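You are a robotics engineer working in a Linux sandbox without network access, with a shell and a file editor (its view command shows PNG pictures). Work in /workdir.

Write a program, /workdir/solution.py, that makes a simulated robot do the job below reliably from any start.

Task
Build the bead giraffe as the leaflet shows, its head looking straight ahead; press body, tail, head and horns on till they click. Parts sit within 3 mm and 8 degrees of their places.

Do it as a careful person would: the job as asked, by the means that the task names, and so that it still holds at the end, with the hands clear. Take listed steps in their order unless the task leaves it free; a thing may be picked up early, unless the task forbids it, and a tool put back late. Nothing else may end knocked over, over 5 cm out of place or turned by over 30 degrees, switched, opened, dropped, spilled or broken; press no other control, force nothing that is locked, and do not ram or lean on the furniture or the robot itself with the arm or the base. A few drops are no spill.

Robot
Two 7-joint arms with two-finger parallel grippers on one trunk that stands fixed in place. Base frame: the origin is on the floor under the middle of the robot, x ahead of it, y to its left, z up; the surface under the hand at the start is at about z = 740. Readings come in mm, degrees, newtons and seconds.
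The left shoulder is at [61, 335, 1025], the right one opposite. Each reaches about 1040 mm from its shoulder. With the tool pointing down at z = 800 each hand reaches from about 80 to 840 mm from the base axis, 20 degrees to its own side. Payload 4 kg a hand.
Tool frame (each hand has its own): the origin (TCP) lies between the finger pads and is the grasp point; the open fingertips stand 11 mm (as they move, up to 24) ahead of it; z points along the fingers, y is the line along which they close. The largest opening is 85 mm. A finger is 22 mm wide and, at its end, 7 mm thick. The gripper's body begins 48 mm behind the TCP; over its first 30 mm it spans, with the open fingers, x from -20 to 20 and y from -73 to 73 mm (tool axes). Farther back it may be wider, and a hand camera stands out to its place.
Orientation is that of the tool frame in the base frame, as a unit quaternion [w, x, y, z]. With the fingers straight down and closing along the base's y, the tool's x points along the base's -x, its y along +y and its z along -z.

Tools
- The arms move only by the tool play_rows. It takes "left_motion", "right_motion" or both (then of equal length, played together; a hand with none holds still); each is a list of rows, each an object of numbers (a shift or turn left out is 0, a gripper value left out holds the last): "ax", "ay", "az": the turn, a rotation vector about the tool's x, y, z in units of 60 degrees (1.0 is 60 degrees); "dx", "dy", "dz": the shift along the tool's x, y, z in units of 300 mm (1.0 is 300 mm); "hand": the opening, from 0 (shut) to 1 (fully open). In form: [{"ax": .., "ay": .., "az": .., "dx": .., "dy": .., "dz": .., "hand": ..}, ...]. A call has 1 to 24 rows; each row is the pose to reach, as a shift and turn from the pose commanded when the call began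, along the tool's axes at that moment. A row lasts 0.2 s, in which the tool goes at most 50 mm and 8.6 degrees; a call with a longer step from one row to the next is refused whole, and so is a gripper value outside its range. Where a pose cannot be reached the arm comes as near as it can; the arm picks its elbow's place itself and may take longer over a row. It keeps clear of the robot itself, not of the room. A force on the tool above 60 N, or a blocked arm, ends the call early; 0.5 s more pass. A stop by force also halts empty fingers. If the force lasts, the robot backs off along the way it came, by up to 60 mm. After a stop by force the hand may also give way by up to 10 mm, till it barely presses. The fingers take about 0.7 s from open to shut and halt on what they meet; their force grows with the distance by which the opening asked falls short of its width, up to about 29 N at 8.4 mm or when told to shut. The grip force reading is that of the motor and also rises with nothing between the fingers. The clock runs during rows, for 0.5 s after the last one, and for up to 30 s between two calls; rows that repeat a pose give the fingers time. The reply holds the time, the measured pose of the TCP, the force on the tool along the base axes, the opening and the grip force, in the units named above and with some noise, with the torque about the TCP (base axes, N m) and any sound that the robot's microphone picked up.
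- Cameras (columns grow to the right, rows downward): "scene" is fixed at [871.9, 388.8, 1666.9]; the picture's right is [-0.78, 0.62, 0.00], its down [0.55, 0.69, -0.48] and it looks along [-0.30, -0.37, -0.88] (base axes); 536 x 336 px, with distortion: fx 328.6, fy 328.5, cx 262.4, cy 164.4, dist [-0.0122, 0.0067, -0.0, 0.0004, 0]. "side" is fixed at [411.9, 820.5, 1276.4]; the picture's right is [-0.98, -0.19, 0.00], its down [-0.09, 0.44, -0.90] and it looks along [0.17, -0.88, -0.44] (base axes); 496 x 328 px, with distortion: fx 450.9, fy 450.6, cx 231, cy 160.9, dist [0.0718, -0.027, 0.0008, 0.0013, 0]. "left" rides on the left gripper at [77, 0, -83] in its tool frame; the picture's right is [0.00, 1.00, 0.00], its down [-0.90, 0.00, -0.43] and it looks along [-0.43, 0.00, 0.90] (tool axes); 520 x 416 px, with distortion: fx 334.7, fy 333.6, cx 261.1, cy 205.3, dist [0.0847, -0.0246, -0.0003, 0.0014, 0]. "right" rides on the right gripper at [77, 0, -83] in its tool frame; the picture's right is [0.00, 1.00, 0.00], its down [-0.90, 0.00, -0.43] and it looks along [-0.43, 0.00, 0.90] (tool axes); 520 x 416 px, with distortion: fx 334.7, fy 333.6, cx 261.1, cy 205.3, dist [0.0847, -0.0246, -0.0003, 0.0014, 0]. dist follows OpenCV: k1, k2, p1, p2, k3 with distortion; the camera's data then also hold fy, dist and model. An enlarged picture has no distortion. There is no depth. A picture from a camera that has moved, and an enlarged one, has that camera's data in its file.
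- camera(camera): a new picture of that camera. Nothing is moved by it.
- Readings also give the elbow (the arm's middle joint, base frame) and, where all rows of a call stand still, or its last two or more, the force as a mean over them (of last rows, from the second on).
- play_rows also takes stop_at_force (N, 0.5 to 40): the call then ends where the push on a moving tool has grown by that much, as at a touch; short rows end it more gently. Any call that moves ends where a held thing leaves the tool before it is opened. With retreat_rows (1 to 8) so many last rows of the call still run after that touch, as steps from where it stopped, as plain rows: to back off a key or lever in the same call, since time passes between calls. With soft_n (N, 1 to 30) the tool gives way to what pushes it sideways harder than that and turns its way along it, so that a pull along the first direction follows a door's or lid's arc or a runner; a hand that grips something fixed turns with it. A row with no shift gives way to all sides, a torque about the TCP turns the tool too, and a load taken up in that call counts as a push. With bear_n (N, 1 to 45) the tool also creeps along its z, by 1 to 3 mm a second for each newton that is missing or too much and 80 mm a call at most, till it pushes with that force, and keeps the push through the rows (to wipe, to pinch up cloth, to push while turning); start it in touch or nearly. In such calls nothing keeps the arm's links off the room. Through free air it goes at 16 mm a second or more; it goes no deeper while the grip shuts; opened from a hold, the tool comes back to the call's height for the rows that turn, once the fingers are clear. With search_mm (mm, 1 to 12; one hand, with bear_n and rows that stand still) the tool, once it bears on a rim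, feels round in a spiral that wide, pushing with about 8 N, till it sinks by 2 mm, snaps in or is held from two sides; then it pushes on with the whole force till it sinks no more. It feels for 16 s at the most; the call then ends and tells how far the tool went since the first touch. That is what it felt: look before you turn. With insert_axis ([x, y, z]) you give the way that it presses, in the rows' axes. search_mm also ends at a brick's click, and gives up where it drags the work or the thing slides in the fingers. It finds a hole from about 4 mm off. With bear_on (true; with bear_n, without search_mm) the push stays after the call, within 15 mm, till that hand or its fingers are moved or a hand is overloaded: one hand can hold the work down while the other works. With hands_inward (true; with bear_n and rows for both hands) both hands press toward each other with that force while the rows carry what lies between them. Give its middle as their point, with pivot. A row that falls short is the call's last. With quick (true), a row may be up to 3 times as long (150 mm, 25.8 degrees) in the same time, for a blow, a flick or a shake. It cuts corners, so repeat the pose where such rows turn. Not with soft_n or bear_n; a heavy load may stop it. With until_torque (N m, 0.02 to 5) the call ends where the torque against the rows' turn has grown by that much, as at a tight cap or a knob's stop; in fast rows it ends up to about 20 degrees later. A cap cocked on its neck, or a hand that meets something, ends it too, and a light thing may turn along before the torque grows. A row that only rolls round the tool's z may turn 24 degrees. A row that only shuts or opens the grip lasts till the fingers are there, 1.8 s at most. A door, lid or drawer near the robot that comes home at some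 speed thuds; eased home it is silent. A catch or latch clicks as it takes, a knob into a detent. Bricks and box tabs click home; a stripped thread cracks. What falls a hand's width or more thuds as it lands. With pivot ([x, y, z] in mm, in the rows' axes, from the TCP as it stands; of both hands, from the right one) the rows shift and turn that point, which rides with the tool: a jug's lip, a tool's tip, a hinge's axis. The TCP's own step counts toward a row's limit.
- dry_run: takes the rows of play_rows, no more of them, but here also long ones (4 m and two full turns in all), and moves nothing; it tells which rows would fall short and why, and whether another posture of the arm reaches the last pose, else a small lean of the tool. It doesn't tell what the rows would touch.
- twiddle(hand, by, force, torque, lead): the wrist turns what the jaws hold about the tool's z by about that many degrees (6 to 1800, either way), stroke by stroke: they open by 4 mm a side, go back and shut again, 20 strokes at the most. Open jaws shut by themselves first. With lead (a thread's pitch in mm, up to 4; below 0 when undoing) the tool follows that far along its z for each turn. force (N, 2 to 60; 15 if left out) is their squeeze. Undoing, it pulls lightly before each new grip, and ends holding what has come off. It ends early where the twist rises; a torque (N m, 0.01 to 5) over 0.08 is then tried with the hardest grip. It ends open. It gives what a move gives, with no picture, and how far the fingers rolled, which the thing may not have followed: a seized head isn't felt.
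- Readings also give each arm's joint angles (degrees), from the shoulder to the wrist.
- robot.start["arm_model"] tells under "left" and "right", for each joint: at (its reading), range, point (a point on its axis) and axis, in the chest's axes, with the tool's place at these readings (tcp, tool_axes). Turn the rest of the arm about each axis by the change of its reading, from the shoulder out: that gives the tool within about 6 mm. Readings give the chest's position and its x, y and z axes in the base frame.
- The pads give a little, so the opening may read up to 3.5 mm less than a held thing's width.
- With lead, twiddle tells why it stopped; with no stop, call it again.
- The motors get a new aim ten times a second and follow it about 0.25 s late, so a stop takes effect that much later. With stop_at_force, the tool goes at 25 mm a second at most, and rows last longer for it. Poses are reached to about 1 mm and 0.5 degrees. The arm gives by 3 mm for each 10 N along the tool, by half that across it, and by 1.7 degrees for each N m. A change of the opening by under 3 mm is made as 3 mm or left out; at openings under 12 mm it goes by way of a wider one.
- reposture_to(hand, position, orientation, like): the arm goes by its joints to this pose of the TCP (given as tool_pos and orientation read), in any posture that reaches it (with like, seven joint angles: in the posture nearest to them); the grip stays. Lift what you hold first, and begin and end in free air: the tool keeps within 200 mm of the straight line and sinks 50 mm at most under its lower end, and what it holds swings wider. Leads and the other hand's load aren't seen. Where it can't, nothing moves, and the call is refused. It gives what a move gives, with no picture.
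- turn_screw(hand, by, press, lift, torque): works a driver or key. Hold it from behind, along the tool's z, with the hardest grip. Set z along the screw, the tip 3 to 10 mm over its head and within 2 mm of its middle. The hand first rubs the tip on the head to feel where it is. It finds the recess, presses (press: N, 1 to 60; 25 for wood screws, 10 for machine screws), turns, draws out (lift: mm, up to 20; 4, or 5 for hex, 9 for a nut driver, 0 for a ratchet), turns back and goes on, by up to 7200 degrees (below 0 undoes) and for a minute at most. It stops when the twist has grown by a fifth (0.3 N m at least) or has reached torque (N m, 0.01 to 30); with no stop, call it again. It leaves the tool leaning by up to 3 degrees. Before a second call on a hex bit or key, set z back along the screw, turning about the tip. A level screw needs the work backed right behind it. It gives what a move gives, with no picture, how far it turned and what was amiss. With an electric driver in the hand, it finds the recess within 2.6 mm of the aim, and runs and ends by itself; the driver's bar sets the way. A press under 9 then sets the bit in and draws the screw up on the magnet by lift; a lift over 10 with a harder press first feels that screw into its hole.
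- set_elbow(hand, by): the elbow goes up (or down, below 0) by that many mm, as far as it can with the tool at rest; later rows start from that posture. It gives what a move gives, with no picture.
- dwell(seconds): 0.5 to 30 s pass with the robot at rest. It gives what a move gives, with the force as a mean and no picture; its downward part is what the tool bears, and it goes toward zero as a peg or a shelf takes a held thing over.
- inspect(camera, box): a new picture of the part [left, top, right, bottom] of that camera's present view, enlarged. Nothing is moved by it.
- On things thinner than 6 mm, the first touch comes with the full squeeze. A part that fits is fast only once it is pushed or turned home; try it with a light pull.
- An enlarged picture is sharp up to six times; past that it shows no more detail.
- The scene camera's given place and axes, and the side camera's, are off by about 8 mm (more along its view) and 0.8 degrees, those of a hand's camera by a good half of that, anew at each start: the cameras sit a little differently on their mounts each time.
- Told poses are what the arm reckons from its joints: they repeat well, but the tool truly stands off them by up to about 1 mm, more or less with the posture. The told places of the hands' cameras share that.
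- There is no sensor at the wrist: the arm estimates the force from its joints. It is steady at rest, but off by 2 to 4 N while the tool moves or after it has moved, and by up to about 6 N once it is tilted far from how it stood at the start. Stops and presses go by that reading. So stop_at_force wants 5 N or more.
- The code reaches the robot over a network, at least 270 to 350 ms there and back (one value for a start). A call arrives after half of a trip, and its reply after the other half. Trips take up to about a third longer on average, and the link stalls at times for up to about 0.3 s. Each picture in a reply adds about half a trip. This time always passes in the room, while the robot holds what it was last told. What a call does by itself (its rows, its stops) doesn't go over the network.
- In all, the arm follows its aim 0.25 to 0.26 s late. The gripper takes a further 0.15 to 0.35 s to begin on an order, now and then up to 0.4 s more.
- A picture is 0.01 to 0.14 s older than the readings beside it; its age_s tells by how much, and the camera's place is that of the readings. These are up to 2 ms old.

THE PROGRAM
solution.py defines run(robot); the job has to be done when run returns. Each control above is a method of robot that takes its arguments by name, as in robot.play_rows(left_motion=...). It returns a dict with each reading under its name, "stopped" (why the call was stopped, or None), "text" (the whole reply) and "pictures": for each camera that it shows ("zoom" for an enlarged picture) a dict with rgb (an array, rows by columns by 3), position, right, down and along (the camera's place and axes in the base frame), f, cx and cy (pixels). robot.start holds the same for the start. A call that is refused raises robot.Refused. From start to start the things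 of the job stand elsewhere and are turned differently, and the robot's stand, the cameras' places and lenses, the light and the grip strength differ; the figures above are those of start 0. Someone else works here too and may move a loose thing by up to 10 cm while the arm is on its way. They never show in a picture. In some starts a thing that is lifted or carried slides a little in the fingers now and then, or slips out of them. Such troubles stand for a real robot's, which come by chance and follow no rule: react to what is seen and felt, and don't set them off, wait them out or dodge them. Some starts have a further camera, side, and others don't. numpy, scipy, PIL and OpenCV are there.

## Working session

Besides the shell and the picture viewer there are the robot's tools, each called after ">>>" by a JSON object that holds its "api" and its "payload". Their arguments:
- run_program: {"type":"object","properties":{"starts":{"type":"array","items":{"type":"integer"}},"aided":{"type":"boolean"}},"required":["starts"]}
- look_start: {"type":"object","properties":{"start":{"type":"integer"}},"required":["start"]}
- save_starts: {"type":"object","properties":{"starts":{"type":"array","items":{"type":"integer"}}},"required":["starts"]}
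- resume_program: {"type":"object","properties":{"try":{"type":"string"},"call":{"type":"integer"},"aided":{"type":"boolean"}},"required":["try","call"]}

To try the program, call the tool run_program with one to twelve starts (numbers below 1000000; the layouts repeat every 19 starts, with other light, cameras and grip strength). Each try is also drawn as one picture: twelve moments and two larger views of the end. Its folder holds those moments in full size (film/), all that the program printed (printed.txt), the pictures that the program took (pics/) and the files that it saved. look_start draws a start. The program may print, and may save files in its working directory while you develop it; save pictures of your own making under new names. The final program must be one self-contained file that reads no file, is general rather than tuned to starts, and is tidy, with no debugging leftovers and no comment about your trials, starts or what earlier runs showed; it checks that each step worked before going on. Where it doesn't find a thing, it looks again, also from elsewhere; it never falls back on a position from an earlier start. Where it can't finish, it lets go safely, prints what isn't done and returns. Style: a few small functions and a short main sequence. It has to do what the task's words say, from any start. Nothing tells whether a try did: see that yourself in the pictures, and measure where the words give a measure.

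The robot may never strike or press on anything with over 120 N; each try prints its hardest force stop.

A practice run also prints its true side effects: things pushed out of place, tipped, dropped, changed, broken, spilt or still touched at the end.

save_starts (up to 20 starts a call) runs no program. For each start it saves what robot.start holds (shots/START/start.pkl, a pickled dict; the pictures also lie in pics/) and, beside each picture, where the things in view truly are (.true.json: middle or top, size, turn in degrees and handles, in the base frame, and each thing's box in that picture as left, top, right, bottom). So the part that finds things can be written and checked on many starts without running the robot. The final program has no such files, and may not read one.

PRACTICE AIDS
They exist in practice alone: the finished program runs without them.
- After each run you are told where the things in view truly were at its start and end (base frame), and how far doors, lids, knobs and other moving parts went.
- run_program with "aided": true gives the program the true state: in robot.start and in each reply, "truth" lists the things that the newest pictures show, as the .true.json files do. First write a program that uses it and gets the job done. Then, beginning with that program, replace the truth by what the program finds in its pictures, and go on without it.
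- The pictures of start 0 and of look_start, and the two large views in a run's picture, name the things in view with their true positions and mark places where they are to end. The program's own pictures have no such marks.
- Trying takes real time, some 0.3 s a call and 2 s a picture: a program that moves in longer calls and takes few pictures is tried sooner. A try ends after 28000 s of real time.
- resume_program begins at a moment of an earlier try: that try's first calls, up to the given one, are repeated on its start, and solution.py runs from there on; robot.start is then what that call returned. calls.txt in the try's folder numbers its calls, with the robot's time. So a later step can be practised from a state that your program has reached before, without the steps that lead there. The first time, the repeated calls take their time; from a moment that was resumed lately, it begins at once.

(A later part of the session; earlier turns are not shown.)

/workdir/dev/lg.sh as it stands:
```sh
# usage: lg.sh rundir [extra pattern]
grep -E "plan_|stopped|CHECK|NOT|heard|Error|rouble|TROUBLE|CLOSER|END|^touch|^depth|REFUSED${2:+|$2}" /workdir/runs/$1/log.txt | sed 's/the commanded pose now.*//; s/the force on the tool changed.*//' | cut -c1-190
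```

```bash
cd /workdir; grep 'fit pick' runs/023_start1/log.txt | cut -c1-170; echo; for s in 2 11; do grep 'fit score' runs/023_start$s/log.txt | awk '{split($3,a,"["); printf "%s %s, ", a[1], $NF}'; echo; done; echo == 11; bash dev/lg.sh 023_start11 | grep -v -E 'CHECK|plan_mount|^depth (hoof|leg) \(0, 0\) [5-9]' | cut -c1-150 | head -70
```

```text
  fit pick base[ 430.6 -128.   754.2] y-82.7 t4.5 s0.00 moved [-5.8  1.   0. ] [-0.  0.  3.] match 0.06
  fit pick base[ 439.2 -136.1  754.2] y-76.5 t4.5 s0.00 moved [ 2.8 -7.1  0. ] [0.  0.  9.2] match 0.02
  fit pick base[ 436.1 -131.9  754.2] y-82.1 t4.5 s0.00 moved [-0.3 -2.8 -0. ] [-0.   0.   3.5] match 0.06
  fit pick base[ 435.4 -130.6  754.2] y-81.3 t4.5 s0.00 moved [-1.  -1.6 -0. ] [0.  0.  4.4] match 0.06
  fit pick base[ 434.  -128.   754.2] y-84.7 t4.5 s0.00 moved [-2.4  1.1  0. ] [0. 0. 1.] match 0.06
  fit pick base[ 437.6 -129.3  754.2] y-77.9 t4.5 s0.00 moved [ 1.2 -0.2 -0. ] [-0.   0.   7.8] match 0.06

hoof 0.50, hoof 0.44, hoof 0.53, hoof 0.45, hoof 0.48, hoof 0.41, hoof 0.54, hoof 0.46, leg 0.84, leg 0.83, leg 0.85, leg 0.85, body 0.74, tail 0.75, orange 0.70, yellow 0.40, yellow 0.77, orange 0.83, yellow 0.40, yellow 0.90, orange 0.81, yellow 0.87, head 0.84, horn 0.54, horn 0.60, horn 0.45, horn 0.50, 
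hoof 0.54, hoof 0.53, hoof 0.50, hoof 0.49, hoof 0.47, hoof 0.00, hoof 0.00, hoof 0.00, hoof 0.00, hoof 0.00, hoof 0.43, hoof 0.00, hoof 0.00, hoof 0.00, hoof 0.00, hoof 0.00, leg 0.81, leg 0.84, leg 0.79, leg 0.78, 
== 11
  plan_shift cpu1 l c1.4 w44 tip[30.3  0.  37.5] lean17/20 b2 base[488.9  46.9 754.9] y-12.7 t3.5 s0.00
TROUBLE there is no way to the base
  plan_shift cpu2 l c1.4 w34 tip[-35.7  -0.   37.5] lean17/20 b33 base[488.9  46.9 754.9] y-12.7 t3.5 s0.00
205 t348 mount>engage>feel r 16 [444.9  12.6 859.4] F [ 1.5  1.7 -1.6] o 20.9 stopped in row 11 (right hand): 
depth hoof (0, 0) 1.9 1.9
CLOSER [792. 153. 746.] 130 out ['body[779.2 130.4 773. ] y-15.8 t90.0 s0.60', 'leg[760.8 165.5 768.5] y-5.9 t0.0 s0.75'] in ['body[779.1 129.8 773. ]
CLOSER [747. 168. 746.] 130 out ['leg[744.9 229.8 768.5] y2.2 t0.0 s0.84', 'body[779.1 129.8 773. ] y-15.8 t90.0 s0.77', 'leg[760.8 164.9 768.5] y-9.3
TROUBLE the hoof was not seen to sit
CLOSER [786. 156. 746.] 130 out ['body[779.1 130.3 773. ] y-15.8 t90.0 s0.59', 'leg[760.6 165.4 768.5] y-15.6 t0.0 s0.74'] in ['body[779.1 129.9 773. 
CLOSER [747. 165. 746.] 130 out ['leg[744.9 229.7 768.5] y-1.9 t0.0 s0.81', 'body[779.1 129.9 773. ] y-15.8 t90.0 s0.76', 'leg[760.8 165.  768.5] y2.5
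TROUBLE the hoof was not seen to sit
CLOSER [783. 156. 746.] 130 out ['body[779.  130.3 773. ] y-15.8 t90.0 s0.60', 'leg[760.5 165.3 768.5] y-7.3 t0.0 s0.72'] in ['body[779.1 130.  773. ]
CLOSER [747. 168. 746.] 130 out ['leg[744.9 229.7 768.5] y4.0 t0.0 s0.82', 'body[779.1 130.  773. ] y-15.8 t90.0 s0.76', 'leg[760.9 165.2 768.5] y-21.
TROUBLE the hoof was not seen to sit
CLOSER [780. 159. 746.] 130 out ['body[779.  130.2 773. ] y-15.8 t90.0 s0.59', 'leg[760.4 165.1 768.5] y-34.7 t0.0 s0.74'] in ['body[779.3 129.8 773. 
CLOSER [744. 165. 746.] 130 out ['leg[744.9 229.7 768.5] y-6.4 t0.0 s0.85', 'body[779.3 129.8 773. ] y-15.7 t90.0 s0.76', 'leg[760.2 164.9 768.5] y6.1
TROUBLE the hoof was not seen to sit
CLOSER [786. 156. 746.] 130 out ['body[779.1 130.4 773. ] y-15.8 t90.0 s0.60', 'leg[760.7 165.5 768.5] y-6.9 t0.0 s0.74'] in ['body[779.1 130.  773. ]
CLOSER [747. 165. 746.] 130 out ['leg[744.8 229.9 768.5] y-6.8 t0.0 s0.82', 'body[779.1 130.  773. ] y-15.8 t90.0 s0.75', 'leg[760.5 165.1 768.5] y-7.
TROUBLE the hoof was not seen to sit
CLOSER [780. 159. 746.] 130 out ['body[779.1 130.3 773. ] y-15.8 t90.0 s0.59', 'leg[760.6 165.2 768.5] y-12.2 t0.0 s0.75'] in ['body[779.1 129.9 773. 
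CLOSER [747. 165. 746.] 130 out ['leg[745.1 229.6 768.5] y1.1 t0.0 s0.82', 'body[779.1 129.9 773. ] y-15.8 t90.0 s0.76', 'leg[760.6 165.1 768.5] y0.1 
TROUBLE the hoof was not seen to sit
  plan_shift cpu6 r c2.2 w21 tip[-2.4  0.   9.6] lean30/60 b22 hoof[493.2 197.9 750.3] y-81.1 t90.0 s0.70
CLOSER [780. 159. 746.] 130 out ['body[779.  130.5 773. ] y-15.8 t90.0 s0.62', 'leg[760.6 165.3 768.5] y-7.1 t0.0 s0.72'] in ['body[779.  129.9 773. ]
CLOSER [744. 165. 746.] 130 out ['leg[744.8 229.8 768.5] y-5.4 t0.0 s0.86', 'body[779.  129.9 773. ] y-15.8 t90.0 s0.76', 'leg[759.7 164.9 768.5] y10.
TROUBLE the hoof was not seen to sit
CLOSER [780. 159. 746.] 130 out ['body[778.9 130.5 773. ] y-15.8 t90.0 s0.64', 'leg[760.5 165.2 768.5] y-11.5 t0.0 s0.73'] in ['body[779.  129.9 773. 
CLOSER [747. 168. 746.] 130 out ['leg[744.9 229.7 768.5] y5.1 t0.0 s0.83', 'body[779.  129.9 773. ] y-15.8 t90.0 s0.76', 'leg[760.7 165.1 768.5] y-20.
TROUBLE the hoof was not seen to sit
CLOSER [780. 159. 746.] 130 out ['body[779.1 130.7 773. ] y-15.7 t90.0 s0.64', 'leg[760.9 165.5 768.5] y-25.6 t0.0 s0.76'] in ['body[779.1 129.9 773. 
CLOSER [747. 165. 746.] 130 out ['leg[744.9 229.8 768.5] y-0.8 t0.0 s0.86', 'body[779.1 129.9 773. ] y-15.8 t90.0 s0.76', 'leg[760.3 165.1 768.5] y2.1
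TROUBLE the hoof was not seen to sit
CLOSER [780. 159. 746.] 130 out ['body[778.8 130.5 773. ] y-15.7 t90.0 s0.63', 'leg[760.5 165.3 768.5] y-5.7 t0.0 s0.74'] in ['body[779.  129.9 773. ]
CLOSER [747. 165. 746.] 130 out ['leg[744.9 229.7 768.5] y12.0 t0.0 s0.85', 'body[779.  129.9 773. ] y-15.7 t90.0 s0.75', 'leg[760.8 165.  768.5] y6.7
TROUBLE the hoof was not seen to sit
CLOSER [780. 159. 746.] 130 out ['body[778.9 130.6 773. ] y-15.8 t90.0 s0.62', 'leg[760.7 165.3 768.5] y-4.3 t0.0 s0.71'] in ['body[779. 130. 773.] y-
CLOSER [744. 165. 746.] 130 out ['leg[745.  229.6 768.5] y37.3 t0.0 s0.83', 'body[779. 130. 773.] y-15.8 t90.0 s0.76', 'leg[759.7 165.2 768.5] y7.3 t0
TROUBLE the hoof was not seen to sit
CLOSER [780. 159. 746.] 130 out ['body[779.  130.4 773. ] y-15.8 t90.0 s0.63', 'leg[760.6 165.4 768.5] y-9.5 t0.0 s0.74'] in ['body[779.1 129.9 773. ]
CLOSER [747. 165. 746.] 130 out ['leg[745.  229.7 768.5] y53.1 t0.0 s0.84', 'body[779.1 129.9 773. ] y-15.8 t90.0 s0.75', 'leg[760.8 165.1 768.5] y-14
TROUBLE the hoof was not seen to sit
TROUBLE there is no way to bring the leg to its place
  plan_shift cpu20 l c5.4 w18 tip[ 0.6  0.  23.4] lean60/60 b21 leg[761.2 165.1 768.5] y-95.2 t0.0 s0.62
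  plan_shift cpu1 r c2.1 w6 tip[33.  -5.1 45.9] lean50/40 b58 body[779.1 129.8 773. ] y-15.9 t90.0 s0.76
TROUBLE the fingers met something near the body
CLOSER [779.1 129.8 773. ] 260 out ['body[779.1 129.8 773. ] y-15.9 t90.0 s0.76', 'leg[761.2 165.1 768.5] y-95.2 t0.0 s0.62'] in ['body[779.5 130.  77
  plan_shift cpu42 NONE
  plan_shift cpu1 r c2.5 w6 tip[ 33.   -5.1 103.9] lean50/40 b43 body[779.5 130.  773. ] y-15.8 t90.0 s0.70
TROUBLE there is no way to set the body down
  plan_shift cpu44 NONE
  plan_shift cpu1 r c2.5 w6 tip[ 33.   -6.1 104.9] lean40/50 b10 body[779.4 130.9 773. ] y-15.9 t90.0 s0.70
1715 t2786 shift>pick>glide r 7 [782.2  26.2 810.6] F [ 2.7 -1.2  0. ] o 0.0 stopped in row 7 (right hand): the held thing left the tool; the commande
TROUBLE the body slipped
CLOSER [782.3  26.  810.6] 260 out ['head[744.9 -40.9 760. ] y120.8 t0.0 s0.69', 'yellow[671.6   3.  754. ] y-7.4 t0.0 s0.86', 'orange[653.6  58.  754
  plan_shift cpu1 r c1.9 w6 tip[33.  -5.1 45.9] lean50/40 b58 body[776.7 124.7 773. ] y-18.0 t90.0 s0.69
TROUBLE there is no way to set the body down
  plan_shift cpu1 r c1.9 w6 tip[33.  -5.1 45.9] lean50/40 b58 body[777.1 125.3 773. ] y-17.8 t90.0 s0.69
TROUBLE there is no way to set the body down
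  plan_shift cpu1 r c1.9 w6 tip[33.  -5.1 45.9] lean50/40 b58 body[776.3 125.1 773. ] y-17.4 t90.0 s0.69
TROUBLE there is no way to set the body down
1819 t2964 empty_hands>set_down>feel r 14 [793.9  71.1 783.2] F [ 0.8 -0.6  1.6] o 6.1 stopped in row 14 (right hand): 
  plan_shift cpu1 r c2.0 w6 tip[33.  -5.1 45.9] lean50/40 b58 body[776.5 125.2 773. ] y-17.5 t90.0 s0.69
TROUBLE there is no way to set the body down
  plan_shift cpu1 r c2.0 w6 tip[33.  -5.1 45.9] lean50/40 b58 body[776.2 125.  773. ] y-17.1 t90.0 s0.69
TROUBLE there is no way to set the body down
1863 t3025 empty_hands>set_down>feel r 15 [793.3  71.2 783.3] F [ 3.1 -0.2  2.2] o 6.1 stopped in row 15 (right hand): 
  plan_shift cpu1 r c2.0 w6 tip[33.  -5.1 45.9] lean50/40 b58 body[775.7 125.6 773. ] y-17.2 t90.0 s0.69
TROUBLE there is no way to set the body down
END real 2568 cpu 480 MB 250
```

```bash
cd /workdir; echo == 2; bash dev/lg.sh 023_start2 | grep -v -E 'CHECK|plan_mount|^depth [a-z]* \(0, 0\) [5-9]' | cut -c1-170 | head -70
```

```text
== 2
CLOSER [828.5  98.8 753.2] 130 out ['yellow[828.5  98.8 753.2] y154.9 t78.2 s0.42', 'leg[769.5 158.7 768.5] y-9.0 t0.0 s0.73'] in ['leg[769.1 158.6 768.5] y-7.8 t0.0 s0.6
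  plan_shift cpu3 l c2.2 w18 tip[-2.2  0.  22.8] lean26/70 b29 leg[837.5 100.6 761.9] y35.2 t46.7 s0.67
  plan_shift cpu1 l c2.2 w6 tip[33.  -6.9 48. ] lean30/60 b75 body[771.8 -30.2 773. ] y-149.6 t90.0 s0.66
406 t776 build>press>feel l 20 [588.1 -36.4 889.1] F [0.8 1.9 2.1] o 0.0 stopped in row 18 (left hand): 
touch [ 0.2 -0.4  2.2]
410 t782 build>press>push l 3 [587.6 -36.  887.4] F [-1.8  3.7 17.6] o 0.0 heard: snap
touch [-0.3  0.   0.5] [-1.8  3.7 17.6]
432 t827 mount>engage>feel r 16 [579.2   8.9 908.5] F [-0.4  0.2  3.1] o 20.5 stopped in row 13 (right hand): 
depth tail (0, 0) -0.1 -0.1
440 t839 mount>engage>feel r 16 [579.8   8.2 907.6] F [-0.3  0.3  4.3] o 20.5 stopped in row 12 (right hand): 
depth tail (0, 0) 1.1 1.1
depth tail (0.8, 0) 7.8 7.8
460 t878 build>press>feel r 20 [586.   -1.6 918.6] F [-0.7  1.1  2. ] o 0.0 stopped in row 19 (right hand): 
touch [0.7 0.3 3. ]
466 t887 build>press>push r 3 [585.9  -1.5 916.8] F [-2.9  0.1 22.7] o 0.0 heard: snap
touch [0.6 0.4 1.2] [-2.9  0.1 22.7]
  plan_shift cpu1 r c0.4 w24 tip[0.8 0.  3.6] lean11/10 b45 yellow[ 501.  -290.6  751.6] y3.3 t20.2 s0.86
552 t1066 shift>set_down>feel r 14 [ 479.  -295.5  768.1] F [-0.1 -0.6  3.4] o 23.9 stopped in row 14 (right hand): 
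  plan_shift cpu1 r c0.5 w24 tip[-0.8  0.   3.6] lean14/10 b26 orange[501.  -40.4 752.1] y2.7 t23.7 s0.74
595 t1157 shift>set_down>feel r 14 [478.4 -42.4 768.8] F [-0.9  0.2  2.6] o 22.4 stopped in row 14 (right hand): 
  plan_shift cpu7 r c0.9 w24 tip[4.2 0.  6.5] lean20/20 b104 yellow[ 826.7 -170.8  751.8] y82.0 t90.0 s0.81
  plan_shift cpu5 l c1.8 w24 tip[-6.3  0.  15.1] lean20/70 b29 yellow[ 560.  -180.1  757.8] y-90.0 t90.0 s0.81
699 t1388 mount>engage>feel r 16 [586.4 -84.4 999.8] F [-0.8  0.7  3.2] o 36.1 stopped in row 13 (right hand): 
705 t1396 mount>engage>push r 3 [586.4 -84.5 991. ] F [-3.1 -0.6 16.8] o 36.1 heard: snap
depth head (0, 0) 2.7 11.5
739 t1467 build>press>feel r 21 [ 595.6  -73.1 1035.7] F [-0.9 -0.4  2.8] o 0.0 stopped in row 20 (right hand): 
touch [ 0.2 -0.1  2. ]
744 t1474 build>press>push r 3 [ 597.1  -73.4 1033.2] F [ 2.8 -0.3 19.8] o 0.0 heard: snap
touch [ 1.7 -0.4 -0.5] [ 2.8 -0.3 19.8]
  plan_shift cpu1 r c1.2 w32 tip[4.5 0.  6.7] lean0/0 b87 horn[ 558.3 -336.3  752.1] y-127.5 t89.9 s0.62
786 t1572 mount>engage>feel r 17 [ 558.9  -70.5 1021.9] F [1.7 2.  4.2] o 12.9 stopped in row 11 (right hand): 
depth horn (0, 0) -1.7 -1.7
794 t1584 mount>engage>feel r 17 [ 559.4  -70.9 1023.1] F [1.5 1.2 4.8] o 12.9 stopped in row 11 (right hand): 
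depth horn (0, 0) -0.3 -0.3
depth horn (0.8, 0) 7.5 7.5
814 t1621 build>press>feel r 21 [ 575.   -72.8 1035.8] F [-1.4 -0.3  3.6] o 0.0 stopped in row 18 (right hand): 
touch [0.3 0.1 2.1]
819 t1628 build>press>push r 3 [ 573.5  -72.4 1033.4] F [-5.4 -1.2 20.5] o 0.0 heard: snap
touch [-1.2  0.5 -0.3] [-5.4 -1.2 20.5]
END real 1711 cpu 101 MB 250
```

```bash
cd /workdir; ls; wc -l src/*; ls runs | tail -20
```

```text
data
dev
pics
runs
shots
solution.py
src
start0
v
   85 src/10_geometry.py
  193 src/20_shapes.py
  249 src/30_arm.py
  233 src/40_vision.py
  154 src/50_search.py
  168 src/60_world.py
  196 src/70_plan.py
  200 src/80_skills.py
  146 src/90_main.py
 1624 total
013_start14
013_start15
013_start16
013_start17
013_start18
014_start0
015_start0
016_start0
017_start0
018_start0
019_start0
020_start0
021_start0
022_start0
023_start1
023_start11
023_start2
023_start3
023_start4
023_start6
```

```bash
cd /workdir; cat src/00* src/10* src/20* 2>/dev/null
```

```text
"""Builds the bead giraffe.

Every part is a few convex solids. The hand cameras are calibrated on the giraffe's base, the
parts are found by fitting their outlines to pictures from several sides, and grasps, regrasps
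and routes are picked by checking a model of the hand against these solids. Units are mm and
degrees; a pose is a 4 x 4 matrix in the base frame.
"""
import copy
import itertools
import re
from collections import Counter, namedtuple

import cv2
import numpy as np
from scipy import ndimage
from scipy.optimize import least_squares
from scipy.spatial.transform import Rotation

X, Y, Z = np.eye(3)
DOWN = np.diag([-1.0, 1.0, -1.0])


class Trouble(Exception):
    """Something did not work out. As a rule the table has to be looked at again, first at the given place."""

    def __init__(self, message, place=None, look=True):
        super().__init__(message)
        self.place, self.look = place, look


# ---------------------------------------------------------------- poses

def turn(vector):
    return cv2.Rodrigues(np.radians(np.asarray(vector, float)))[0]


def turn_of(R):
    return Rotation.from_matrix(R).as_rotvec(degrees=True)


def pose(p=(0, 0, 0), R=np.eye(3)):
    T = np.eye(4)
    T[:3, :3], T[:3, 3] = R, p
    return T


def inverse(T):
    return pose(-T[:3, :3].T @ T[:3, 3], T[:3, :3].T)


def apply(T, points):
    return np.asarray(points) @ np.swapaxes(T[..., :3, :3], -1, -2) + (T[:, None, :3, 3] if T.ndim > 2 else T[:3, 3])


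def point(T, p):
    return T[:3, :3] @ p + T[:3, 3]


def shifted(T, offset):
    return pose(T[:3, 3] + offset, T[:3, :3])


def unit(v):
    return v / (np.linalg.norm(v, axis=-1, keepdims=True) + 1e-12)


def angle(a, b):
    return np.degrees(np.arccos(np.clip((unit(a) * unit(b)).sum(-1), -1, 1)))


def swing(a, b):
    """The rotation vector that takes direction a to direction b the shortest way."""
    return unit(np.cross(a, b) + 1e-9 * np.cross(a, [0.3, 0.9, 0.1])) * angle(a, b)


def hand_frame(spin, lean=(0, 0, 0)):
    return turn(lean) @ turn(spin * Z) @ DOWN


def lean_and_spin(R):
    lean = swing(-Z, R[:, 2])
    x = turn(-lean) @ R[:, 0]
    return lean, np.degrees(np.arctan2(-x[1], -x[0]))


# ---------------------------------------------------------------- shapes

WARM, YELLOW, RED, WOOD, GREEN, GREY, PALE, DARK = range(8)


class Solid:
    """A convex solid, or with a normal a flat mark on a face; colour names the channel that shows it."""

    def __init__(self, points, colour, lathed=False, normal=None, weight=1.0, fur=0.0):
        self.points, self.colour, self.lathed, self.normal = points, colour, lathed, normal
        self.weight, self.fur = weight, fur
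        self.middle, self.half = (points.max(0) + points.min(0)) / 2, np.ptp(points, axis=0) / 2

    def shifted(self, offset):
        return Solid(self.points + offset, self.colour, self.lathed, self.normal, self.weight, self.fur)

    def distance(self, points):
        """Signed distance of points to the box or cylinder around the solid."""
        q = np.abs(points - self.middle)
        if self.lathed:
            q = np.stack([np.hypot(q[..., 0], q[..., 1]), q[..., 2]], -1)
        q = q - self.half[-q.shape[-1]:]
        return np.linalg.norm(np.maximum(q, 0), axis=-1) + np.minimum(q.max(-1), 0)

    def entry(self, origin, rays):
        """How far rays from an origin run before they enter that box or cylinder; infinite if they miss it."""
        start = origin - self.middle
        with np.errstate(all='ignore'):
            middle, half = -start / rays, self.half / np.abs(rays)
            if self.lathed:
                slope = (rays[:, :2] ** 2).sum(1, keepdims=True)
                middle[:, :2] = -rays[:, :2] @ start[:2, None] / slope
                half[:, :2] = np.sqrt(middle[:, :2] ** 2 - (start[:2] @ start[:2] - self.half[0] ** 2) / slope)
            near, far = (middle - half).max(1), (middle + half).min(1)
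            return np.where((near < far) & (far > 0), near, np.inf)

    def skin(self, spacing, pad=0.0):
        """Points on the surface, as rows of x, y, z and a safety pad."""
        axes = [np.linspace(-1, 1, int(2 * h / spacing) + 2) for h in self.half]
        grid = np.stack(np.meshgrid(*axes), -1).reshape(-1, 3)
        grid = grid[np.abs(grid).max(1) > 0.999]
        if self.lathed:
            grid[:, :2] = unit(grid[:, :2]) * np.abs(grid[:, :2]).max(1, keepdims=True)
        return np.c_[self.middle + grid * self.half, np.full(len(grid), pad)]


def lathe(profile, colour, x=0, y=0, **more):
    a = np.radians(np.arange(0, 360, 12))
    rings = [np.c_[x + r * np.cos(a), y + r * np.sin(a), np.full(len(a), z)] for r, z in profile]
    return Solid(np.concatenate(rings), colour, True, **more)


def box(low, high, colour=DARK, chamfer=0, **more):
    low, high = np.array(low, float), np.array(high, float)
    signs = np.array(list(itertools.product((-1, 1), repeat=3)))
    corners = [(low + high) / 2 + signs * ((high - low) / 2 - chamfer * (1 - e)) for e in np.eye(3)]
    return Solid(np.concatenate(corners), colour, **more)


def hole(r, x, y, z, facing=1):
    return lathe([(r, z)], DARK, x, y, normal=facing * Z)


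def rod(x, y, foot, top):
    return lathe([(3, foot), (3, top - 1), (2, top)], WOOD, x, y)


def pin():
    return lathe([(1.9, -PIN), (2.5, 0.6 - PIN), (2.5, 0)], WOOD)


def bead(r, height, colour):
    barrel = [(r - 0.9, 0), (r - 0.15, 3), (r - 0.15, height - 3), (r - 0.9, height)]
    return [lathe(barrel, colour), hole(3.35, 0, 0, height - 0.8), hole(3.35, 0, 0, 0.8, -1)]


def ear(side):
    outline = [(-28, 10, 18), (-28, 10, 24), (-34, 13.5, 16), (-34, 13.5, 26), (-44, 19, 22)]
    return Solid(np.array([(x, side * (y + t), z) for x, y, z in outline for t in (-1, 1)], float), RED, weight=0.0)


PIN = 9.3
LEG_RODS = [(33, 19), (33, -19), (-33, 14), (-33, -14)]
NECK_ROD, TAIL_HOLE, HORN_HOLES, NECK_SOCKET = (33, 0), (-39, 0), [(-13, 10), (-13, -10)], (-13, 0)
BALL = [(9 * np.cos(a), 19.7 + 9 * np.sin(a)) for a in np.linspace(-1.5, 1.5, 13)]
SHAPES = {
    'base': [box((-69.7, -49.6, 0), (69.7, 49.6, 20), GREEN, 2, weight=0.3)]
            + [rod(x, y, 20, 94) for x, y in LEG_RODS]
            + [lathe([(2.4, 20)], YELLOW, 56.1, y, normal=Z) for y in (-25, 25)],
    'hoof': bead(10.5, 16, RED),
    'leg': bead(9, 45, YELLOW),
    'orange': bead(12, 16, RED),
    'yellow': bead(12, 16, YELLOW),
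    'body': [box((-50.9, -27, 0), (50.9, 27, 36), WARM, 2.7), rod(*NECK_ROD, 36, 145), hole(2.7, *TAIL_HOLE, 36)]
            + [hole(3.3, x, y, 0, -1) for x, y in LEG_RODS],
    'head': [box((-28.8, -17.7, 0), (28.8, 17.7, 28), WARM, 2.4), box((11.7, -17.7, 0), (28.8, 17.7, 28), RED, 2.4),
             ear(1), ear(-1), hole(3.2, *NECK_SOCKET, 0, -1)] + [hole(2.7, x, y, 28) for x, y in HORN_HOLES],
    'horn': [lathe([(4.5, 9.5), (6.1, 12.4), (6.1, 19), (4.2, 21.6), (0.5, 22.8)], RED),
             lathe([(4, 0), (4, 9.5)], RED), pin()],
    'tail': [lathe(BALL, RED, weight=0.5, fur=2.3), lathe([(4.5, 0), (4.5, 10)], YELLOW), pin()],
    'block': [box((-65, -20, 0), (65, 20, 16), WARM, 1, weight=0.3)] + [hole(2.9, x, 0, 16) for x in (-45, 0, 45)],
}
BEADS, PEGS = ('hoof', 'leg', 'orange', 'yellow'), ('horn', 'tail')
SMALL = BEADS + PEGS


class Thing:
    """Solids at a pose; the first of them is its bulk. The score tells how well pictures confirmed it."""

    def __init__(self, kind, T, shape=None):
        self.kind, self.pose, self.shape, self.score = kind, T, shape or SHAPES[kind], 0.0
        self.solids = [s for s in self.shape if s.normal is None]
        self.bulk = self.solids[0]

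    @property
    def centre(self):
        return point(self.pose, self.bulk.middle)

    def at(self, T):
        thing = copy.copy(self)
        thing.pose = T
        return thing

    def corners(self):
        return apply(self.pose, np.concatenate([s.points for s in self.solids]))

    def skin(self, spacing=7):
        points = np.concatenate([s.skin(spacing) for s in self.solids])
        return np.c_[apply(self.pose, points[:, :3]), points[:, 3]]

    def distance(self, points):
        local = apply(inverse(self.pose), points)
        return np.min([s.distance(local) for s in self.solids], axis=0)


def entries(things, origin, rays):
    """For each solid of the things, the solid and where rays from an origin enter it."""
    for thing in things:
        start, local = point(inverse(thing.pose), origin), rays @ thing.pose[:3, :3]
        for solid in thing.solids:
            yield solid, solid.entry(start, local)


def in_sight(points, eye, things):
    depths = np.linalg.norm(points - eye, axis=1)
    return np.all([entry > depths - 2.5 for _, entry in entries(things, eye, unit(points - eye))], axis=0)


def fingertip(opening):
    """How far the fingertips stand ahead of the TCP."""
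    return np.sqrt(57.15 ** 2 - (opening / 2 - 5.7) ** 2) - 33.0


def finger_solids(opening):
    """Pad, fingertip, link and knuckle of one finger, then of the other, in the tool frame."""
    y, tip = opening / 2, fingertip(opening)
    finger = [box((-11, y, tip - 37.5), (11, y + 7.5, tip)),
              box((-7, y + 7, tip - 42), (7, y + 13, tip - 6)),
              box((-14, y + 3, tip - 58), (14, y + 31, tip - 40)),
              box((-19, y * 0.6 + 4, -98), (19, 64 + y / 5, tip - 58))]
    return finger + [Solid(solid.points * [1, -1, 1], DARK) for solid in finger]


def hand_skin(opening, pads=True, cache={}):
    """Points on the hand and wrist in the tool frame."""
    key = round(opening), pads
    if key not in cache:
        fingers = zip(finger_solids(key[0]), (5, 7, 10, 16) * 2, (0, 1, 2, 4) * 2)
        cache[key] = np.concatenate([solid.skin(spacing, pad) for solid, spacing, pad in fingers if pads or pad] + [
            box((-15, -25, -98), (15, 25, -48)).skin(10, 2),
            lathe([(39, -145), (39, -96)], DARK).skin(18, 6),
            box((-58, -20, -120), (-36, 20, -78)).skin(16, 6),
            box((36, -15, -122), (102, 15, -74)).skin(16, 8),
            box((40, -48, -178), (92, 48, -148)).skin(24, 12),
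            lathe([(48, -355), (48, -145)], DARK).skin(32, 18)])
    return cache[key]


def clearance(poses, points, things, most=30.0):
    """For each pose, the least gap between the padded points and the things."""
    where = apply(np.reshape(poses, (-1, 4, 4)), points[:, :3])
    flat, pads = where.reshape(-1, 3), np.tile(points[:, 3], len(where))
    gaps = np.full(len(flat), most)
    for thing in things:
        corners = thing.corners()
        low, high = corners.min(0) - most, corners.max(0) + most
        near = np.flatnonzero(flat[:, 2] < high[2])
        near = near[((flat[near] > low) & (flat[near] < high)).all(1)]
        if len(near):
            gaps[near] = np.minimum(gaps[near], thing.distance(flat[near]) - pads[near])
    return gaps.reshape(len(where), -1).min(1)
```

```bash
cd /workdir; cat src/30*
```

```text
# ---------------------------------------------------------------- arms

UPPER_ARM, FOREARM, WRIST = 421.0, 314.5, 309.5
CAMERA_FACING = 25.6  # the hand camera is tilted by this toward the fingers


def rows_from(start, poses, opening=None):
    rows, turned = [], np.zeros(3)
    for T in poses:
        step = inverse(start) @ T
        short = turn_of(step[:3, :3])
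        turned = min(short, short - 360 * unit(short), key=lambda v: np.linalg.norm(v - turned))
        values = [*(step[:3, 3] / 300), *(turned / 60)]
        rows.append(dict(zip(('dx', 'dy', 'dz', 'ax', 'ay', 'az'), map(float, values))))
        if opening is not None:
            rows[-1]['hand'] = float(np.clip(opening / 85, 0, 1))
    return rows


def between(a, b, millimetres, degrees, ease=False):
    """Poses from a to b, which are given as position, lean and spin."""
    span = b - a
    n = max(np.linalg.norm(span[:3]) / millimetres, (np.linalg.norm(span[3:6]) + abs(span[6])) / degrees)
    steps = np.ones(int(n) + 1)
    if ease and n > 1:
        steps = np.r_[0.35, 0.7, steps[1:], 0.7, 0.35]
    states = a + np.outer(np.cumsum(steps) / steps.sum(), span)
    return [pose(s[:3], hand_frame(s[6], s[3:6])) for s in states]


class Arm:
    def __init__(self, robot, world, side):
        self.robot, self.world, self.side = robot, world, side
        self.outward = Y if side == 'left' else -Y
        self.reading, self.offset = robot.start, np.zeros(3)
        self.shoulder = np.add(robot.start['chest position'], robot.start['arm_model'][side]['point'][1])
        self.aim, self.readings = self.pose, 1  # the commanded pose, and how many readings vouch for it
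        picture = robot.start['pictures'][side]
        self.mount = inverse(self.pose) @ camera_pose(picture)
        self.lens = picture['f'], np.array([picture['cx'], picture['cy']]), np.array(picture['rgb'].shape[1::-1])
        self.correction = np.eye(4)
        self.white = np.ones(3)
        self.load = None  # the held thing, posed in the tool frame
        self.source, self.width = None, 0  # the hand's pose and opening when it took that thing
        self.barred = []  # poses that did not work

    def read(self, name):
        return np.array(self.reading[f'{self.side}_{name}'], float)

    @property
    def pose(self):
        R = Rotation.from_quat(np.roll(self.read('orientation'), -1)).as_matrix()
        return pose(self.read('tool_pos') + self.offset, R)

    @property
    def opening(self):
        return float(self.read('opening'))

    def fingers(self, T):
        return Thing('fingers', T, finger_solids(self.opening))

    def held(self, T):
        """The held thing as it lies in the room when the hand is at a pose."""
        return self.load.at(T @ self.load.pose)

    # -- reach

    def elbow(self, T):
        """Where the elbow will be about, and the distance from shoulder to wrist."""
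        line = T[..., :3, 3] - WRIST * T[..., :3, 2] - self.shoulder
        span = np.linalg.norm(line, axis=-1, keepdims=True)
        along = (UPPER_ARM ** 2 - FOREARM ** 2 + span ** 2) / (2 * span)
        across = unit(np.cross(Z, line)) * self.outward[1]
        up = unit(Z - unit(line) * unit(line)[..., 2:])
        height = np.sqrt(np.maximum(UPPER_ARM ** 2 - along ** 2, 0))
        return self.shoulder + unit(line) * along + height * (0.9 * up + 0.436 * across), span[..., 0]

    def strain(self, T):
        """0 where the arm is at ease, rising toward its limits, and infinite beyond them."""
        elbow, span = self.elbow(T)
        forearm = T[..., :3, 3] - WRIST * T[..., :3, 2] - elbow
        bend = angle(forearm, T[..., :3, 2])
        local = np.einsum('...i,...ij->...j', forearm, T[..., :3, :3])
        roll = np.abs(np.degrees(np.arctan2(local[..., 1], local[..., 0])))
        slack = np.stack([(726 - span) / 35, (span - 290) / 60, (114 - bend) / 12, (bend - 12) / 20, (172 - roll) / 20])
        return np.where(slack.min(0) > 0, (np.maximum(1 - slack, 0) ** 2).sum(0), np.inf)

    def state(self, T, elbow=None):
        """Position, lean and spin of a pose, the spin counted the way the last joint allows."""
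        lean, spin = lean_and_spin(T[:3, :3])
        elbow = self.elbow(T)[0] if elbow is None else elbow
        forearm = turn(-lean) @ (T[:3, 3] - WRIST * T[:3, 2] - elbow)
        stop = np.degrees(np.arctan2(forearm[1], forearm[0]))
        return np.r_[T[:3, 3], lean, stop + (spin - stop) % 360]

    def leaning(self, spin, lean, place):
        """The hand's frame with its wrist leaning toward the shoulder, as seen from a place."""
        return hand_frame(spin, unit(np.cross(Z, self.shoulder - place)) * lean)

    # -- moving

    def call(self, poses, opening=None, **options):
        """Plays poses as rows and keeps track of the commanded pose; returns why it was stopped, if it was."""
        try:
            self.reading = self.robot.play_rows(**{self.side + '_motion': rows_from(self.aim, poses, opening)}, **options)
        except self.robot.Refused as refusal:
            raise Trouble(f'a move was refused: {refusal}')
        self.world.clicked |= bool(re.search('heard:.*(snap|click)', self.reading['text']))
        miss = inverse(poses[-1]) @ self.pose
        if self.reading['stopped'] or np.linalg.norm(miss[:3, 3]) > 2.5:
            self.aim, self.readings = self.pose, 0
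        else:
            self.readings = min(self.readings + 1, 6)
            self.aim = poses[-1] @ pose(miss[:3, 3] / self.readings, turn(turn_of(miss[:3, :3]) / self.readings))
        if self.load and self.opening < self.width - 3.5:
            raise Trouble(f'the {self.load.kind} slipped', self.pose[:3, 3])
        return self.reading['stopped']

    def follow(self, poses):
        poses = poses + poses[-1:]
        for i in range(0, len(poses), 20):
            if self.call(poses[i:i + 20]):
                raise Trouble(f"the {self.side} arm was stopped: {self.reading['stopped']}", self.pose[:3, 3])
        if np.linalg.norm(self.pose[:3, 3] - poses[-1][:3, 3]) > 20:
            raise Trouble(f'the {self.side} arm fell short')

    def line(self, goal, millimetres=30, degrees=6, start=None):
        """Poses on the short straight way to a goal."""
        a, b = self.state(self.aim if start is None else start), self.state(goal)
        b[6] = a[6] + (b[6] - a[6] + 180) % 360 - 180
        return between(a, b, millimetres, degrees, ease=True)

    def glide(self, goal, millimetres=30):
        self.follow(self.line(goal, millimetres))

    def feel(self, goal, force, millimetres):
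        """Moves straight to a goal unless the tool meets something; returns the distance that is left."""
        poses, way = self.line(goal, millimetres), unit(goal[:3, 3] - self.aim[:3, 3])
        for i in range(0, len(poses), 24):
            if self.call(poses[i:i + 24], stop_at_force=force):
                break
        return (goal[:3, 3] - self.pose[:3, 3]) @ way

    def push(self, most, lowest):
        """From a touch, presses straight down, harder and harder, until something clicks or a force or height is reached."""
        idle, start, goal = self.read('contact_force'), self.pose, self.aim
        for _ in range(16):
            force, drift = self.read('contact_force') - idle, self.pose[:3, 3] - start[:3, 3]
            if self.world.clicked or force[2] > most or self.pose[2, 3] < lowest:
                break
            goal = shifted(goal, (0.15 * force - 0.8 * drift) * (1, 1, 0) - 3.2 * Z)
            if self.call([goal] * 3):
                break
            self.aim = goal

    def grip(self, opening):
        self.call([self.aim] * 3, opening)

    def in_reach(self, poses):
        if len(poses) > 24:
            poses = [poses[i] for i in np.linspace(0, len(poses) - 1, 24).round().astype(int)]
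        try:
            reply = self.robot.dry_run(**{self.side + '_motion': rows_from(self.aim, poses)})
        except self.robot.Refused:
            return False
        return 'fall short' not in reply['text']

    def skin(self):
        hand = hand_skin(self.opening)
        return hand if self.load is None else np.concatenate([hand, self.load.skin()])

    def routes(self, goal):
        """Ways to a goal that keep clear of everything, the lowest first."""
        a, b = self.state(self.aim, self.read('elbow')), self.state(goal)
        points, things = self.skin(), self.world.obstacles()
        margin = min(12, clearance([self.aim, goal], points, things).min() - 1)
        low = max(a[2], b[2])
        for extra, height in itertools.product((0, 360, -360), (None, *np.arange(low, 1200, 40))):
            end = b + np.eye(7)[6] * extra
            if abs(end[6] - a[6]) > 350:
                continue
            stops = [a, end]
            if height is not None:
                stops[1:1] = [self.drawn_in(np.r_[s[:2], height, s[3:]]) for s in stops]
            legs = [(p, q) for p, q in zip(stops, stops[1:]) if np.abs(p - q).max() > 0.01] or [(a, end)]
            if all(clearance(between(p, q, 15, 8), points, things, 15).min() >= margin for p, q in legs):
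                yield legs

    def drawn_in(self, state):
        """The state, moved toward the shoulder if it lies beyond the arm's length."""
        while self.elbow(pose(state[:3], hand_frame(state[6], state[3:6])))[1] > 726 and state[0] > 300:
            state[:2] += 8 * unit(self.shoulder - state[:3])[:2]
        return state

    def spread(self, opening):
        """Sets the empty fingers, after rising as far as they need to move freely."""
        points = np.concatenate([hand_skin(width) for width in np.linspace(self.opening, opening, 8)])
        poses = [shifted(self.aim, height * Z) for height in range(0, 200, 20)]
        free = np.argmax(np.minimum(clearance(poses, points, self.world.obstacles()), 6))
        if free and not self.travel(poses[free]):
            raise Trouble(f'the {self.side} hand found no room for its fingers')
        self.grip(opening)

    def travel(self, goal, beyond=()):
        """Goes to a goal if there is a way, and the poses beyond it can be reached from there."""
        for legs in itertools.islice(self.routes(goal), 0, 12, 2):
            if self.in_reach([T for p, q in legs for T in between(p, q, 150, 40)] + list(beyond)):
                speed = (47, 8) if self.load is None else (36, 7)
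                path = []
                for p, q in legs:
                    path += path[-1:] + between(p, q, *speed, ease=True)
                self.follow(path)
                return True
        return False

    def park(self):
        goal = pose(self.outward * 470 + (330, 0, 1060), hand_frame(self.outward[1] * 80))
        if np.linalg.norm(self.pose[:3, 3] - goal[:3, 3]) > 10 and not self.travel(goal):
            raise Trouble(f'the {self.side} arm found no way back')

    # -- looking

    def picture(self, box):
        reply = self.robot.inspect(camera=self.side, box=[float(b) for b in box])
        return View(reply['pictures']['zoom'], self)

    def zoom(self, target, size):
        """An enlarged picture that takes in a ball of the given size about a place."""
        f, centre, extent = self.lens
        q = point(inverse(self.pose @ self.mount @ self.correction), target)
        middle = centre + f * q[:2] / q[2]
        half = np.minimum(f * size / 2 * np.linalg.norm(q) / q[2] ** 2 * np.array([1.25, 1]), extent / 2)
        middle = np.clip(middle, half, extent - half)
        return self.picture([*(middle - half), *(middle + half)])

    def viewpoint(self, R, target, reach, ahead=18, aside=0):
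        """The pose that shows a place at these angles from the fingers' direction."""
        ray = unit(np.array([-np.tan(np.radians(ahead)), np.tan(np.radians(aside)), 1]))
        return pose(target - R @ (self.mount[:3, 3] + reach * ray), R)

    def visit(self, goals):
        """Goes to the first of the goals that is free and can be reached."""
        for goal in goals:
            free = np.isfinite(self.strain(goal)) and clearance(goal, self.skin(), self.world.obstacles())[0] > 12
            if free and self.travel(goal):
                return True
        return False
```

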